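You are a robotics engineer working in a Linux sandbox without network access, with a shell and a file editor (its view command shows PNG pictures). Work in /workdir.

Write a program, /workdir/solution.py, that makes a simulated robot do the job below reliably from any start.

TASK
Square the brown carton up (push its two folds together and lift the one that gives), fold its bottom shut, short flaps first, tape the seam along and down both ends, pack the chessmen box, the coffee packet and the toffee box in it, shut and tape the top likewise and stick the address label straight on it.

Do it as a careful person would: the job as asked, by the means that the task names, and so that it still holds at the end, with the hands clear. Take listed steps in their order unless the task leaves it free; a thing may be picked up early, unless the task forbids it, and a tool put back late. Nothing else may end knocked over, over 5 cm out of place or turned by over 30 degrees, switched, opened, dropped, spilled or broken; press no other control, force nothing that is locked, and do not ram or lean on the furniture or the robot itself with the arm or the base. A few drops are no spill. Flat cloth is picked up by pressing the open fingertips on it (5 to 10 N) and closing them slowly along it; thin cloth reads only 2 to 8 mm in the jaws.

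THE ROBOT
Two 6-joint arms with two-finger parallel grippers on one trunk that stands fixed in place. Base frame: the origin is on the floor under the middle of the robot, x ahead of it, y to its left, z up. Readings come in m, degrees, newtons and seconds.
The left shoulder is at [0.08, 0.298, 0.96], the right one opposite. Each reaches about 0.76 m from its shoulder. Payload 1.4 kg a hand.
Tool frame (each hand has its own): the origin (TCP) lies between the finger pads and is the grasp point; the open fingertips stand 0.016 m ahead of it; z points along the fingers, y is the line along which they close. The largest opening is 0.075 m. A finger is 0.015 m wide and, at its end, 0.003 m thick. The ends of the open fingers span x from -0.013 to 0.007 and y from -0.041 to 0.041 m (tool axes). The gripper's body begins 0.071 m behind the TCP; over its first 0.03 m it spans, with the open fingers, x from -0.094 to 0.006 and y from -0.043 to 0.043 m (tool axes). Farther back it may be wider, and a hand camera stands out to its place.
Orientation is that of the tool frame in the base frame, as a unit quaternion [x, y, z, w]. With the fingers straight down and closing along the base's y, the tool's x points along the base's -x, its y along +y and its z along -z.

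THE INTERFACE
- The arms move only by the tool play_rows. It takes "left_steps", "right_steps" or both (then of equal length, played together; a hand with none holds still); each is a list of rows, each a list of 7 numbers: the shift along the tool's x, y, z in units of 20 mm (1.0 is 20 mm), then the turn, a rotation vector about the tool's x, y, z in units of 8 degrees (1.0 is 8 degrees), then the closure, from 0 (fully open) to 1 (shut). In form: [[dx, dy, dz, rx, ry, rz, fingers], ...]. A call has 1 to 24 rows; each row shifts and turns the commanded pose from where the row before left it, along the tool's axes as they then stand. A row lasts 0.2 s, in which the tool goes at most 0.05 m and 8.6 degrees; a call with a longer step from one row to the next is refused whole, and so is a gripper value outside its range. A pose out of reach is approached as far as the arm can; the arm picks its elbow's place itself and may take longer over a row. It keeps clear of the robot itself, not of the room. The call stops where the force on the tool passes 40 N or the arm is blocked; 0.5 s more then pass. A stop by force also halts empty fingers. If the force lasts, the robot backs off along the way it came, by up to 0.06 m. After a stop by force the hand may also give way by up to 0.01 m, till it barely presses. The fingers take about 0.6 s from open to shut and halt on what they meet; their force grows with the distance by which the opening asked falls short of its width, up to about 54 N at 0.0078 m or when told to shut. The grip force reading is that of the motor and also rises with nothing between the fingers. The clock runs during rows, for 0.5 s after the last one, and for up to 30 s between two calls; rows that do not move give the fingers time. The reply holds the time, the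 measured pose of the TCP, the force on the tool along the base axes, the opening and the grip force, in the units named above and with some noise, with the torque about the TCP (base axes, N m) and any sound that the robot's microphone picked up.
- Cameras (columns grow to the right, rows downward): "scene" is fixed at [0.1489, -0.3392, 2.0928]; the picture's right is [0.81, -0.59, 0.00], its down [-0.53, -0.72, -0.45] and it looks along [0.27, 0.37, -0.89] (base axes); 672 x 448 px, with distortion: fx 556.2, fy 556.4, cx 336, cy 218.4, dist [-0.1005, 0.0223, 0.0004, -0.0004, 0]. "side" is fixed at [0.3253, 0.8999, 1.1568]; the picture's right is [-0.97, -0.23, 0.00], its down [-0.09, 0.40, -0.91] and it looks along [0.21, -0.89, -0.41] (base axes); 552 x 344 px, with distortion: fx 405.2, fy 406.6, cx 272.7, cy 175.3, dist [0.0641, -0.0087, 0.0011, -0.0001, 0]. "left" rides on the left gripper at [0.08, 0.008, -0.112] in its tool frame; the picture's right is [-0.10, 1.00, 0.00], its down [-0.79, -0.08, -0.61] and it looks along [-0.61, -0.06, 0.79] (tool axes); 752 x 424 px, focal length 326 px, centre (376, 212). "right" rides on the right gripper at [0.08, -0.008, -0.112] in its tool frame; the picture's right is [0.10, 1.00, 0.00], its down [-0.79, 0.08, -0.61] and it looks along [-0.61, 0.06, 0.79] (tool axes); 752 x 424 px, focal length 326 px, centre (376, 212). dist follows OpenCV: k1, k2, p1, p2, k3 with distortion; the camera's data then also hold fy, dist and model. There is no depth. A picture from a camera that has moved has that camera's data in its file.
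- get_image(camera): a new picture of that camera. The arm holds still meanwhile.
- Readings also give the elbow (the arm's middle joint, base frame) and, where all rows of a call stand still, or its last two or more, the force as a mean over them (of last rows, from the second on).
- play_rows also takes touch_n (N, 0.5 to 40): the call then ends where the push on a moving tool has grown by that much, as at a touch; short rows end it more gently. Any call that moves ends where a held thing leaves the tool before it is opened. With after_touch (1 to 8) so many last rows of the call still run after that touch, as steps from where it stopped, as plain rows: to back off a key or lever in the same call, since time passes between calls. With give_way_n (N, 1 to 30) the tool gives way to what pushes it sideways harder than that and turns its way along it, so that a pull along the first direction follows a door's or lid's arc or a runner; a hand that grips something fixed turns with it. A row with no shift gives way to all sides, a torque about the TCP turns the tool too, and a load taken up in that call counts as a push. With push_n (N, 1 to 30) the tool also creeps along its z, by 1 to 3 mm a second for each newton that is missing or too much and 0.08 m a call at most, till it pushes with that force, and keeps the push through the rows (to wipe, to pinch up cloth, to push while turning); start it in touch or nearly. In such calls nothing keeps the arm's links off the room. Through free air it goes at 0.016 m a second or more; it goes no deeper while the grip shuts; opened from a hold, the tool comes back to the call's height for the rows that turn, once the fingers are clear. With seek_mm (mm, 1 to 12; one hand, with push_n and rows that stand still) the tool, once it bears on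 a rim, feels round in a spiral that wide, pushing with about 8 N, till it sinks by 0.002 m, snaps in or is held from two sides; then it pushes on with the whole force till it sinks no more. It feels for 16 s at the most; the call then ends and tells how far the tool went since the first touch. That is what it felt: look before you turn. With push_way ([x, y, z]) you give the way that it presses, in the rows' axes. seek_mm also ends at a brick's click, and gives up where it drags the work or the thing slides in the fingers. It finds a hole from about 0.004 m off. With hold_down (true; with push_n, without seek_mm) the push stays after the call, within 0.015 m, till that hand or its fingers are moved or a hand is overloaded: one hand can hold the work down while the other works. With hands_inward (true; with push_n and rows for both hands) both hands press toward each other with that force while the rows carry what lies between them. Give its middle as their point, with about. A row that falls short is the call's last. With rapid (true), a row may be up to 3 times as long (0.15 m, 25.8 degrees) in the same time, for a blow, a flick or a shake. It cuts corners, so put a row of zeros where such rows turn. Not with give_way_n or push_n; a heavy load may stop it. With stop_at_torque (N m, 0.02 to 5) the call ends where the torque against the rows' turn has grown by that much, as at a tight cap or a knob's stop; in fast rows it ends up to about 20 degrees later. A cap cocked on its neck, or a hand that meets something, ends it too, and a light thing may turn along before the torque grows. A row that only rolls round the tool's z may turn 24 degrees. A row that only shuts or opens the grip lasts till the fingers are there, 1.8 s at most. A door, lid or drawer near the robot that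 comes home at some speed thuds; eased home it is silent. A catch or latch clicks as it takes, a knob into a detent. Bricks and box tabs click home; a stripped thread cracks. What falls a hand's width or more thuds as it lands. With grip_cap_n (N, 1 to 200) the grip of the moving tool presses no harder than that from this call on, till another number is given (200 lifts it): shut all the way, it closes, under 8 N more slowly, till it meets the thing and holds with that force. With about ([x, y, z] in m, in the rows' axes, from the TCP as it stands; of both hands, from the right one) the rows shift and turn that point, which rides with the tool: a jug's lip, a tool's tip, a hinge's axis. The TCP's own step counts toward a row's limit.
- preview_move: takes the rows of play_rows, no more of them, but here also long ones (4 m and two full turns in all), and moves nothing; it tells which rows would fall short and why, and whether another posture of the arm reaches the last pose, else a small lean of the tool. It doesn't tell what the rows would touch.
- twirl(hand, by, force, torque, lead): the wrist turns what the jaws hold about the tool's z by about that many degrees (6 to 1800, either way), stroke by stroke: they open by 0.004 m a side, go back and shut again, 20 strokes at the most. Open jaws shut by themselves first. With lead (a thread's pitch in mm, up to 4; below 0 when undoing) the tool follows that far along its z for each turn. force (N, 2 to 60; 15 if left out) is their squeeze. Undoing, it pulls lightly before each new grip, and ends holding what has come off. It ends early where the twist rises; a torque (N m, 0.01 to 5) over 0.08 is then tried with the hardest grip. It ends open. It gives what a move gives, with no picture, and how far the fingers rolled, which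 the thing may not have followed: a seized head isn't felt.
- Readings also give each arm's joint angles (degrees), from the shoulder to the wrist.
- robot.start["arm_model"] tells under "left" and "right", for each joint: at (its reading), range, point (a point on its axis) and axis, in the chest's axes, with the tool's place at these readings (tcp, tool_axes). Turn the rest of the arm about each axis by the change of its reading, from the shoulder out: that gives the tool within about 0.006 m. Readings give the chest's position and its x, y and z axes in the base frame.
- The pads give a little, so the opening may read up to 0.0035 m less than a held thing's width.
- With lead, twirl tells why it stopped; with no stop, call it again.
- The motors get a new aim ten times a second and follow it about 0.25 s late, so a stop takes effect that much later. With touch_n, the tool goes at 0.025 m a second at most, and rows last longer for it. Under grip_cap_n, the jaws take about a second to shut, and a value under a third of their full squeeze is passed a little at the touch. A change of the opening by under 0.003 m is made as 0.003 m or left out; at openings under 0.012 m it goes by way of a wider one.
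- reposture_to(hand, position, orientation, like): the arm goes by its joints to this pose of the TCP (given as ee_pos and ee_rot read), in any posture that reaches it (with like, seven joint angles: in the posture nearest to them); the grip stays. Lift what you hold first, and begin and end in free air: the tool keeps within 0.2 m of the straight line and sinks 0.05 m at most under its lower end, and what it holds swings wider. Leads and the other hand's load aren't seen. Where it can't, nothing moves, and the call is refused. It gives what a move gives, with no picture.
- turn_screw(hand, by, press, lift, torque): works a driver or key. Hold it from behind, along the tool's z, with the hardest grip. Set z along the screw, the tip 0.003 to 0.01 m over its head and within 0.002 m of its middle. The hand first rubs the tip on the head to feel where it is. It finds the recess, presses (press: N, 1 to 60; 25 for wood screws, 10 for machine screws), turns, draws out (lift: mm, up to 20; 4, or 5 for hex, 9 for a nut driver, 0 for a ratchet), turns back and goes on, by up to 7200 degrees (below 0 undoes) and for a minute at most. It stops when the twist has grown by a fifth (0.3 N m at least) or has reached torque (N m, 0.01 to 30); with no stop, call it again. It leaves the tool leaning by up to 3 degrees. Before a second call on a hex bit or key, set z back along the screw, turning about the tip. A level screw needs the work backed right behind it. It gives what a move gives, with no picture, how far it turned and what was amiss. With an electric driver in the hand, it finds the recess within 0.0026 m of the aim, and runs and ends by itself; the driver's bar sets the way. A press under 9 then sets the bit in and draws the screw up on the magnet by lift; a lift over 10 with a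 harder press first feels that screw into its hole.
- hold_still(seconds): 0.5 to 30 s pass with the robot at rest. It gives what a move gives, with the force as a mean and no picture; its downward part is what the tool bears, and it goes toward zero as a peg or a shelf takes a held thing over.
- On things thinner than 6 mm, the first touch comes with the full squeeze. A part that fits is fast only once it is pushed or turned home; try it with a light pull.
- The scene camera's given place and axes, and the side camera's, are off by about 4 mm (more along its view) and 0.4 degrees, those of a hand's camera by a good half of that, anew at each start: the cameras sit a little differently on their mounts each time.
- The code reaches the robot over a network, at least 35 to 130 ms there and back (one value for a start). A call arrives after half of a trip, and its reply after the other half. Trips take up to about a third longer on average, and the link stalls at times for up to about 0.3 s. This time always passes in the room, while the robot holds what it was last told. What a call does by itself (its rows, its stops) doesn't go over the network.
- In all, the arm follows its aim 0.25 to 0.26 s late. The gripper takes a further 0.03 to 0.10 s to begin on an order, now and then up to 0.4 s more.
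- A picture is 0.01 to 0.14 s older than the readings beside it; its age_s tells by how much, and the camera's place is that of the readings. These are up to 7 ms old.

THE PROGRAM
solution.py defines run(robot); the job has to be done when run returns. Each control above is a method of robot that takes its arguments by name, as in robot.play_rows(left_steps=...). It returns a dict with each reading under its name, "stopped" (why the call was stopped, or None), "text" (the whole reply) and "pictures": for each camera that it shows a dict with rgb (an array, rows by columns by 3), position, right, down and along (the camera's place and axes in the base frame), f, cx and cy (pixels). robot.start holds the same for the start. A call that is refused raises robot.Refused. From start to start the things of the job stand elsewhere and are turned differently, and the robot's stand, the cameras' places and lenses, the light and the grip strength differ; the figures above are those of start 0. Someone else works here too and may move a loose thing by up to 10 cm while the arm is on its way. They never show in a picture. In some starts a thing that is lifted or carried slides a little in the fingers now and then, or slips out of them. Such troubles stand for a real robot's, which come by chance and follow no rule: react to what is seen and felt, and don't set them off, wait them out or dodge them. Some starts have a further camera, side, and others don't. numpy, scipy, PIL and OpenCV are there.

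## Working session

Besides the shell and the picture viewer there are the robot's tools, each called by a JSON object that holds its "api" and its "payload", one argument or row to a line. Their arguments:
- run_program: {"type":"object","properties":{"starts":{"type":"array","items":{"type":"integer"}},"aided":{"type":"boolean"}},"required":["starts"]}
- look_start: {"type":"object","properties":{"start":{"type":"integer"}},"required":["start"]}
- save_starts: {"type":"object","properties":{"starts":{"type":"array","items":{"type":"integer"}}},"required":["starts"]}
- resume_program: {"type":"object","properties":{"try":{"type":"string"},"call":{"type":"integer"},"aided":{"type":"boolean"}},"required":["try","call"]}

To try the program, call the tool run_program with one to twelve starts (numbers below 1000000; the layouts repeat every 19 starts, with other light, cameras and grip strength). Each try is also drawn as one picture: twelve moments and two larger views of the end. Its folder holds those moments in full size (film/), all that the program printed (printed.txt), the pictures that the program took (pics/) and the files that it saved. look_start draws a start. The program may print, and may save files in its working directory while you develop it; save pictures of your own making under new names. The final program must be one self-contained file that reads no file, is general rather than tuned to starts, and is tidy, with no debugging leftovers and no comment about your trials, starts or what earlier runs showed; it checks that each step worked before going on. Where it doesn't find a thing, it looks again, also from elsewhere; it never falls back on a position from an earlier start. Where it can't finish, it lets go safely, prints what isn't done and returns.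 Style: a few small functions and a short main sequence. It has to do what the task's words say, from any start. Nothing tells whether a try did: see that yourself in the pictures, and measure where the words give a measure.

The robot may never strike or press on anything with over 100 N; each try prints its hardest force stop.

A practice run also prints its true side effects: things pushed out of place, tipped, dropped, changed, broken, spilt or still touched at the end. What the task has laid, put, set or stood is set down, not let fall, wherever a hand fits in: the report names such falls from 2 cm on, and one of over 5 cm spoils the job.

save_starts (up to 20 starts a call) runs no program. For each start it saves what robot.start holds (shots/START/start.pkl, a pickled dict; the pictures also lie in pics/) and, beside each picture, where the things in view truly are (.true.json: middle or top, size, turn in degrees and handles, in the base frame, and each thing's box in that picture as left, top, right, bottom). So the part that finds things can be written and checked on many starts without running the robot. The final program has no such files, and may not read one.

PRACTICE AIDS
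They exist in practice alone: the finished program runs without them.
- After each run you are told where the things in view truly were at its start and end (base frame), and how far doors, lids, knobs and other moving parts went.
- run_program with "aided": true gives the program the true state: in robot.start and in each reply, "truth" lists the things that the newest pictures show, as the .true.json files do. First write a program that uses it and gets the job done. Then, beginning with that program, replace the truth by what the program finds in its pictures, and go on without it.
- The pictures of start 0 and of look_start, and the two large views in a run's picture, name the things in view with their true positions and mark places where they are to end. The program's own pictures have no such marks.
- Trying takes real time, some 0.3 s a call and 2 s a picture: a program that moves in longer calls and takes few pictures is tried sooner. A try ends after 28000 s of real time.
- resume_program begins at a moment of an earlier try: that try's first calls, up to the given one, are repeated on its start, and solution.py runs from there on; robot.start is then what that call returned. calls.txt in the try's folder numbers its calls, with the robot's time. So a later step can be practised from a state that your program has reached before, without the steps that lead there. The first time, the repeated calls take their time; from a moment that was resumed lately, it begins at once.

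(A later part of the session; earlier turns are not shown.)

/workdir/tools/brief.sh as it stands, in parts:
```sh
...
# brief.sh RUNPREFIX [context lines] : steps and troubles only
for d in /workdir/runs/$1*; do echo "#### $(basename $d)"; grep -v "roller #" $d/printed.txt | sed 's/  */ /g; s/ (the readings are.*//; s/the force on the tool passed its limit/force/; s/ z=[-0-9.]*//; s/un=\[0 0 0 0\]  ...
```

```bash
cd /workdir && cat src/35_square.py; for s in 68 66; do echo "#### $s"; sed -n '/^== 3/,/^== 4/p' runs/081_start$s/printed.txt | sed 's/  */ /g; s/ z=[-0-9.]*//; s/un=\[0 0 0 0\] //; s/ov=\[0 0 0 0\]//; s/\[ /[/g' | cut -c1-165 | head -60; done
```

```text
OUTER = (0, -0.0375, TIP)


def left_fold(flat):
    """The frame on the table at the middle of the lying carton's left fold, with y to the left."""
    return flat.wall(0) @ pose((-LONG / 2, -CARD, 0), aim(Y, -Z))


def at_folds(flat, angle, shift=0.0, force=0.0, away=0.0, height=0.0, catch=0.003):
    """The left and the right fingertip on the folds when the carton has opened to this angle; catch raises the right one."""
    F, a, y = left_fold(flat), np.radians(angle), -shift * ramp(angle, min(flat.angle + 28, 80), 100)
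    across = np.array([0, LONG + WIDE * np.cos(a), -WIDE * np.sin(a)])
    left = tip((0, y + 0.002 + away, 0.01 * ramp(angle, 14, 36) + height), turn(X, -32) @ DOWN, (0, -0.003, TIP))
    right = tip((0, y - away, height + catch - 0.0065 * ramp(angle, 12, 50)) - across, turn(X, 30) @ DOWN, OUTER)
    push = force * F[:3, :3] @ unit(across)
    return Step(F @ left, -push - 3 * Z * (force > 0 and angle < 14)), Step(F @ right, push, OUTER)


def on_top(tube, angle, force=0.0, roll=1.0):
    """The right fingertip on the lying tube's upper wall, which it shears to this angle."""
    a, R = np.radians(angle), leaning(45 * ramp(roll, 0.2, 1), 32 + 18 * roll, 12 - 17 * ramp(roll, 0, 0.5))
    T = tip((0, 0.065 - LONG - WIDE * np.cos(a), WIDE * np.sin(a) + 2 * CARD), R, (0.007, 0.0375, TIP))
    return Step(left_fold(tube) @ T, -force * Z, (0, 0.0375, TIP))


def squared(flat, shift):
    return Carton(left_fold(flat) @ pose((0, -shift - LONG / 2, WIDE / 2 + CARD), LYING))


def squaring_place(room, skip=()):
    """Where the flat carton should lie, how far it goes to the right while it opens, and the space that all this takes."""
    flat, options = room.things["carton"], []
    goals = [flat.pose] + [T @ pose(flat.pose[2, 3] * Z, LYING) for T in grid(range(36, 51, 2), range(2, 35, 2), range(-10, 31, 8))]
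    for shift in (0.03, 0.08, 0.12, 0.16, 0.2):
        tube = squared(flat, shift)
        left, right = zip(at_folds(flat, flat.angle, away=0.012), at_folds(flat, 100, shift))
        ways = dict(left=[s.T for s in left], right=[s.T for s in (*right, *(on_top(tube, a, 0, ramp(a, 102, 135)) for a in (100, 112, 124, 135)))] + scoop(tube))
        for T in goals:
            D = T @ inv(flat.pose)
            options.append(({h: D @ w for h, w in ways.items()}, 0.3 * effort(T, flat.pose) + 0.45 * (T is not flat.pose) + 1.5 * abs(shift - 0.08), (T, shift)))

    def space(T, shift):
        fingers = at(T, [block((-0.24, 0.24), (0, 0.02), (-0.03, 0.03))])
        return Thing(np.eye(4), [flat.moved(blend(flat.pose, T, s)).solid() for s in (0.25, 0.5, 0.75, 1)] + [squared(flat.moved(T), shift).solid(), fingers])

    least = min(0.005, room.spare(flat, ("carton", *skip), 0.07) - 0.004)
    T, shift = require(room.choose(options, ("carton", "fingers", *skip), 0.075, lambda option: room.spare(space(*option), ("carton", *skip), 0.07) > least),
                       "there is no room to square the carton")
    return T, shift, space(T, shift)


def level_fingertip(b, flat):
    """Touch the table with the right fingertip and raise it from there to the middle of the fold; returns the catch for that."""
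    folds, rise = partial(at_folds, flat, flat.angle), WIDE * np.sin(np.radians(flat.angle))
    b.pair([folds(away=0.012, height=0.02), folds(away=0.01, height=-0.001, catch=-0.003 - rise)], speed=0.05, rest=1)
    wanted, catch = at(b.tool("right"), OUTER)[2] + 0.002 + rise, 0.0
    for away in (0.01, 0.008, 0.005):
        b.pair([folds(away=away, height=-0.001, catch=catch)], speed=0.04)
        catch += wanted - at(b.tool("right"), OUTER)[2]
    return catch - 0.001


def open_up(b, room, shift):
    """Push the flat carton's folds together and lift the right one, which gives."""
    def push(*stages, speed=0.07):
        b.pair([at_folds(flat, max(angle, flat.angle), shift, force if angle >= flat.angle else min(force, 4), catch=catch) for angle, force in stages], speed=speed)
        check(b, room, stages[-1])
        return np.linalg.norm(at(b.tool("left"), (0, -0.003, TIP)) - at(b.tool("right"), OUTER))

    b.closure.update(left=1, right=0)
    flat = room.things["carton"]
    for hand, step in zip(HANDS, at_folds(flat, flat.angle, away=0.012, height=0.025)):
        room.travel(hand, step.T, rest=1)
    flat = confirm(b, room, "carton")
    flat = set_on(Carton(flat.pose, 2), flat.pose) if flat.angle < 6 else flat
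    catch = level_fingertip(b, flat) if flat.angle < 12 else 0.003
    b.pair([at_folds(flat, flat.angle, away=0.005 + 0.007 * (flat.angle >= 12), catch=catch)], speed=0.05)
    span = push((2, 0), (2, 6), speed=0.04)
    print("   span", round(span, 4), round(catch, 4))  # dbg
    require(span > 0.35 or flat.angle > 12, "the fingertips miss the folds")
    room.things["carton"] = squared(flat, shift)
    room.homes["carton"] = room.things["carton"].pose
    push((6, 8), (7, 22))
    if push((12, 20), (16, 17), (20, 14), (30, 8)) > span - 0.007 and flat.angle < 12:
        push((20, 8), (10, 8), (2, 6), (2, 0))
        raise Trouble("the carton doesn't open")
    push((40, 6), (50, 5), (60, 5), (70, 4), (80, 4), (90, 4), (100, 4))


def overbend(b, room):
    """Shear the open tube well past square and hold it there, so that it springs back to square."""
    tube, left = room.things["carton"], b.goal["left"].T
    b.move(left=pose(-0.002 * tube.pose[:3, 0]) @ left, right=on_top(tube, 100, roll=0), speed=0.06)
    b.move(right=on_top(tube, 102, 8, 0))
    check(b, room, "on top")
    b.move(left=[back(left, 0.03), pose(-0.03 * tube.pose[:3, 0]) @ back(left, 0.07)])
    rest(b, room, "left")
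    b.move(right=[on_top(tube, a, 8, (a - 102) / 33) for a in range(105, 136, 5)], speed=0.08)
    check(b, room, "over")
    b.wait(20)
    room.things["carton"] = tube
    b.move(right=[on_top(tube, a, 3) for a in range(135, 89, -5)] + [up(on_top(tube, 90).T, 0.04)], speed=0.08)


def slide_flat(b, room):
    """Slide the flat carton to where it can be squared; returns how far it may go to the right while it opens."""
    for _ in range(4):
        T, shift, room.places["flat"] = squaring_place(room)
        if T is room.things["carton"].pose:
            return shift
        drag(b, room, "carton", T, dict(left=(-0.13, 0.006, 0), right=(0.13, 0.006, 0)), 5)
    raise Trouble("the flat carton doesn't slide into place")


def square(b, room):
    if abs(room.things["carton"].angle - 90) > 10:
        open_up(b, room, slide_flat(b, room))
        overbend(b, room)
        rest(b, room, "right")
        require(abs(find(b, room, "carton", *postures(room)).angle - 90) < 10, "the carton doesn't stay square")
#### 68
== 3 square the carton #126 t=261 cpu=39
 see #131 carton met=0.99/1 [0.45 0.181 0.746] yaw=-89.3 a=2  err=[3 3 0] 0.1 a0
 see #137 carton met=1.03/1 [0.45 0.181 0.746] yaw=-89.1 a=2  err=[3 3 0] 0.4 a-0
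 (2, 6) #143 [0.448 0.186 0.746] yaw=-89.2 a=2  | l [0 1 2] 0d F=[2 13 10] o=0.0 | r [2 11 6] 3d F=[-9 -7 2] o=75.0 
 span 0.3612 0.0011
 (7, 22) #144 [0.448 0.147 0.746] yaw=-87.3 a=2  | l [-7 -63 33] 18d F=[-8 -4 2] o=0.0 | r [3 66 45] 19d F=[8 4 -2] o=75.0 
 (30, 8) #145 [0.448 0.147 0.746] yaw=-87.3 a=2  | l [-5 -28 15] 8d F=[-6 -4 1] o=0.0 | r [3 24 10] 6d F=[2 1 1] o=75.0 
 (100, 4) #146 [0.448 0.147 0.746] yaw=-87.3 a=2  | l [-2 -11 6] 4d F=[-1 0 -1] o=0.0 | r [2 8 -1] 2d F=[-9 -6 -1] o=75.0 
 on top #148 [0.448 0.148 0.746] yaw=-87.3 a=2  | l [0 -5 3] 2d F=[-2 -2 3] o=0.0 | r [-17 -19 -21] 7d F=[5 5 0] o=75.0 
 over #152 [0.448 0.148 0.746] yaw=-87.3 a=2  | r [-18 -24 -33] 8d F=[3 3 1] o=75.0 
 see #159 carton met=0.87/5 [0.451 0.15 0.746] yaw=-87.1 a=2  err=[3 2 0] 0.2 a0
Trouble: the carton doesn't stay square
 at step/square/require #159 [74.8, 75.0] 
 see #164 carton met=1.00/1 [0.451 0.15 0.746] yaw=-87.1 a=2  err=[3 2 0] 0.2 a0
 see #170 carton met=1.01/1 [0.451 0.151 0.746] yaw=-86.9 a=2  err=[3 3 -1] 0.4 a-0
 dragged #171 [0.44 0.177 0.747] yaw=-93.3 a=2  | l [4 5 -3] 2d F=[-5 -4 7] o=0.0 | r [-3 -1 -1] 1d F=[4 -3 10] o=0.0 
 see #176 carton met=1.01/5 [0.443 0.18 0.746] yaw=-92.6 a=2  err=[3 3 0] 0.4 a-0
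 see #186 carton met=1.04/1 [0.442 0.18 0.746] yaw=-92.9 a=2 ov=[0 0 -1 -1] err=[2 3 0] 0.2 a-0
 (2, 6) #192 [0.44 0.182 0.746] yaw=-92.8 a=2  | l [0 -1 2] 0d F=[5 10 6] o=0.0 | r [3 8 5] 2d F=[8 0 -1] o=75.0 
 span 0.3614 0.0015
 (7, 22) #193 [0.44 0.181 0.753] yaw=-92.4 a=7  | l [-2 -8 3] 2d F=[6 26 6] o=0.0 | r [2 13 7] 3d F=[5 -20 1] o=75.0 
 (30, 8) #194 [0.441 0.188 0.779] yaw=-92.5 a=28  | l [-1 -4 1] 1d F=[7 11 -4] o=0.0 | r [3 4 0] 1d F=[-4 -8 0] o=75.0 
 (100, 4) #195 [0.438 0.146 0.823] yaw=-93.8 a=106 un=[0 0 0 4]  | l [1 -1 0] 1d F=[-1 7 -1] o=0.0 | r [1 6 7] 2d F=[-8 -10 5] o=74.8 
 on top #197 [0.439 0.142 0.817] yaw=-94.0 a=101 un=[0 0 0 2]  | l [1 1 -2] 0d F=[0 -1 -1] o=0.0 | r [9 -2 4] 3d F=[-1 -2 15] o=74.5 
 over #201 [0.433 0.155 0.796] yaw=-91.6 a=135 un=[0 0 0 1]  | r [0 -1 -6] 1d F=[-3 -3 11] o=74.8 
 see #208 carton met=1.00/5 [0.434 0.107 0.818] yaw=-91.6 a=92  err=[2 2 0] 0.1 a-0
== 4 stand it up #208 t=419 cpu=48
#### 66
== 3 square the carton #153 t=308 cpu=49
 see #158 carton met=1.01/1 [0.401 0.16 0.746] yaw=-84.0 a=2  err=[1 3 0] 0.2 a0
 see #164 carton met=1.02/1 [0.401 0.161 0.746] yaw=-83.7 a=2 ov=[1 0 0 0] err=[1 3 0] 0.5 a-0
 (2, 6) #170 [0.4 0.167 0.746] yaw=-83.9 a=2  | l [-1 3 2] 0d F=[1 9 10] o=0.0 | r [0 11 7] 3d F=[-3 -3 0] o=74.9 
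 span 0.3624 -0.0008
 (7, 22) #171 [0.403 0.136 0.746] yaw=-82.8 a=2  | l [-3 -55 35] 18d F=[3 2 -3] o=0.0 | r [-5 61 42] 18d F=[1 2 -2] o=74.9 
 (30, 8) #172 [0.403 0.136 0.746] yaw=-82.8 a=2  | l [-3 -24 17] 8d F=[-1 0 -2] o=0.0 | r [-1 22 12] 6d F=[-6 -4 1] o=74.9 
 (100, 4) #173 [0.403 0.136 0.746] yaw=-82.9 a=2  | l [-2 -10 9] 4d F=[4 1 -2] o=0.0 | r [0 8 3] 2d F=[-5 -3 -1] o=74.9 
 on top #175 [0.403 0.136 0.746] yaw=-82.9 a=2  | l [-1 0 1] 0d F=[3 0 -1] o=0.0 | r [-15 -23 -19] 7d F=[4 3 2] o=74.9 
 over #179 [0.403 0.136 0.746] yaw=-82.9 a=2  | r [-16 -27 -33] 9d F=[0 1 1] o=74.9 
 see #186 carton met=0.97/5 [0.404 0.139 0.746] yaw=-82.7 a=2 ov=[1 0 0 0] err=[1 2 0] 0.2 a-0
Trouble: the carton doesn't stay square
 at step/square/require #186 [74.9, 74.9] 
 see #191 carton met=1.00/1 [0.404 0.139 0.746] yaw=-82.6 a=2 ov=[1 0 0 0] err=[1 2 0] 0.2 a-0
 see #197 carton met=1.01/1 [0.404 0.14 0.746] yaw=-82.3 a=2 ov=[1 0 0 0] err=[1 3 -1] 0.6 a-0
 (2, 6) #203 [0.403 0.135 0.746] yaw=-82.3 a=2  | l [-1 -7 3] 2d F=[-3 0 4] o=0.0 | r [-1 16 10] 4d F=[-3 -2 1] o=74.9 
 span 0.3478 0.001
Trouble: the fingertips miss the folds
 at step/square/open_up/require #203 [0.0, 74.9] 
 see #211 carton met=1.00/1 [0.405 0.136 0.746] yaw=-82.4 a=2 ov=[1 0 0 0] err=[2 2 0] 0.3 a-0
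 see #217 carton met=1.01/1 [0.404 0.137 0.746] yaw=-82.1 a=2 ov=[1 0 -1 0] err=[1 4 -1] 0.6 a-0
 (2, 6) #223 [0.403 0.14 0.746] yaw=-82.2 a=2  | l [-2 -1 2] 0d F=[-4 4 6] o=0.0 | r [0 9 7] 2d F=[-4 -6 -1] o=74.9 
 span 0.3623 -0.0007
 (7, 22) #224 [0.406 0.113 0.746] yaw=-81.2 a=2  | l [-1 -52 32] 16d F=[-3 0 2] o=0.0 | r [-8 60 40] 18d F=[-5 -2 0] o=74.9 
 (30, 8) #225 [0.406 0.113 0.746] yaw=-81.2 a=2  | l [-2 -22 15] 7d F=[-3 -1 0] o=0.0 | r [-1 21 11] 6d F=[2 0 0] o=74.9 
 (100, 4) #226 [0.406 0.113 0.746] yaw=-81.2 a=2  | l [-1 -9 7] 3d F=[4 2 -4] o=0.0 | r [-1 6 4] 2d F=[-7 -4 -2] o=74.9 
 on top #228 [0.406 0.113 0.746] yaw=-81.2 a=2  | l [-1 1 1] 0d F=[-1 -2 0] o=0.0 | r [-17 -23 -20] 7d F=[-4 -4 -1] o=74.9 
 over #232 [0.406 0.113 0.746] yaw=-81.2 a=2  | r [-17 -28 -30] 9d F=[-4 -5 1] o=74.9 
 see #239 carton met=0.97/5 [0.408 0.115 0.746] yaw=-80.9 a=2 ov=[1 0 0 0] err=[2 2 0] 0.3 a-0
Trouble: the carton doesn't stay square
 at step/square/require #239 [74.9, 74.9] 
 see #244 carton met=1.00/1 [0.408 0.115 0.746] yaw=-80.9 a=2 ov=[1 0 0 0] err=[1 2 0] 0.2 a-0
 see #250 carton met=1.01/1 [0.407 0.116 0.746] yaw=-80.9 a=2 ov=[1 0 -1 0] err=[1 3 0] 0.3 a-0
 (2, 6) #256 [0.406 0.117 0.746] yaw=-81.1 a=2  | l [-2 -2 2] 1d F=[-2 3 3] o=0.0 | r [-1 7 6] 2d F=[0 -5 0] o=74.9 
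 span 0.3626 -0.0006
 (7, 22) #257 [0.41 0.096 0.746] yaw=-80.8 a=2  | l [0 -49 33] 16d F=[0 2 1] o=0.0 | r [-11 57 41] 18d F=[7 1 -1] o=74.9 
 (30, 8) #258 [0.41 0.096 0.746] yaw=-80.8 a=2  | l [-1 -22 14] 7d F=[3 3 -2] o=0.0 | r [-3 21 9] 6d F=[0 1 -2] o=74.9 
 (100, 4) #259 [0.41 0.096 0.746] yaw=-80.8 a=2  | l [-2 -10 8] 3d F=[2 0 -1] o=0.0 | r [-1 6 3] 2d F=[-8 -4 -2] o=74.9 
 on top #261 [0.41 0.096 0.746] yaw=-80.8 a=2  | l [-1 0 1] 0d F=[-1 0 1] o=0.0 | r [-15 -23 -19] 7d F=[1 2 2] o=74.9 
 over #265 [0.41 0.096 0.746] yaw=-80.8 a=2  | r [-16 -28 -31] 8d F=[0 1 1] o=74.9 
 see #272 carton met=0.97/5 [0.411 0.098 0.746] yaw=-80.6 a=2 ov=[1 0 0 0] err=[1 2 0] 0.2 a-0
Trouble: the carton doesn't stay square
 at step/square/require #272 [74.9, 74.9] 
 see #277 carton met=1.00/1 [0.411 0.098 0.746] yaw=-80.6 a=2 ov=[1 0 0 0] err=[1 2 0] 0.2 a-0
 see #283 carton met=1.01/1 [0.411 0.099 0.746] yaw=-80.4 a=2 ov=[1 0 0 0] err=[1 3 0] 0.4 a-0
 (2, 6) #289 [0.41 0.099 0.747] yaw=-80.5 a=2  | l [-1 -3 2] 1d F=[-4 2 3] o=0.0 | r [-3 6 4] 2d F=[-5 -6 1] o=74.9 
 span 0.3621 0.0005
 (7, 22) #290 [0.411 0.1 0.754] yaw=-80.2 a=8  | l [-2 -7 3] 2d F=[-6 20 3] o=0.0 | r [-2 12 7] 3d F=[4 -20 1] o=75.2 
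 (30, 8) #291 [0.409 0.106 0.781] yaw=-79.8 a=29  | l [-3 -5 3] 1d F=[-3 5 0] o=0.0 | r [0 3 0] 2d F=[2 -7 -1] o=74.9 
 (100, 4) #292 [0.401 0.157 0.822] yaw=-80.5 a=100 un=[0 0 0 4]  | l [-1 4 0] 1d F=[0 7 -3] o=0.0 | r [-2 3 9] 2d F=[-5 -10 8] o=74.9 
 on top #294 [0.411 0.153 0.818] yaw=-78.5 a=97 un=[0 0 0 2]  | l [0 3 -1] 1d F=[1 1 -1] o=0.0 | r [-2 -5 3] 2d F=[-6 -2 20] o=74.5 
 over #298 [0.401 0.169 0.797] yaw=-76.1 a=135 un=[0 0 0 1]  | r [-3 -5 -6] 1d F=[1 3 10] o=74.9 
 see #305 carton met=0.97/5 [0.414 0.122 0.818] yaw=-75.8 a=92 ov=[0 0 0 1] err=[1 2 0] 0.2 a-1
== 4 stand it up #305 t=587 cpu=63
```

```bash
cd /workdir; ls; ls src tools exp old; wc -l src/*; cat tools/mk.sh
```

```text
__pycache__
exp
old
pics
runs
shots
solution.py
src
start0
tools
v
exp:
close.py
e1.py
e10.py
e11.py
e12.py
e13.py
e14.py
e15.py
e16.py
e17.py
e18.py
e19.py
e2.py
e20.py
e21.py
e22.py
e23.py
e24.py
e25.py
e26.py
e3.py
e4.py
e5.py
e6.py
e7.py
e8.py
e9.py
gun.py
l1.py
l2.py
lb.py
old_handle.py
q1.py
q2.py
s1.py
sq.py
st.py
t1.py
t2.py
tp.py
tp2.py

old:
src_067
src_071
src_077
src_081

src:
10_motion.py
15_room.py
20_vision.py
22_carton.py
25_gun.py
27_look.py
30_hand.py
35_square.py
40_handle.py
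45_fold.py
50_tape.py
55_goods.py
60_label.py
70_places.py
80_main.py
90_debug.py

tools:
addworld.py
bench.py
bodyfit.py
brief.sh
cal1.py
cal2.py
col.py
common.py
dry.py
dry.sh
dryall.sh
drylabel.py
env.py
f1.py
g1.py
ident.py
ident2.py
ident3.py
l1.py
l2.py
l3.py
l4.py
last.sh
lg.py
mk.sh
mont.py
p1.py
pics.sh
r1.py
res.py
side.py
sub.py
sv.py
svbench.py
t1.py
t2.py
t3.py
t4.py
t5.py
t6.py
v.py
   299 src/10_motion.py
   200 src/15_room.py
   170 src/20_vision.py
    72 src/22_carton.py
    32 src/25_gun.py
   184 src/27_look.py
   100 src/30_hand.py
   122 src/35_square.py
   132 src/40_handle.py
   126 src/45_fold.py
   122 src/50_tape.py
   122 src/55_goods.py
   181 src/60_label.py
    56 src/70_places.py
    75 src/80_main.py
   154 src/90_debug.py
  2147 total
#!/bin/bash
cd /workdir; cat src/*.py "$@" > solution.py; python3 -m py_compile solution.py
```

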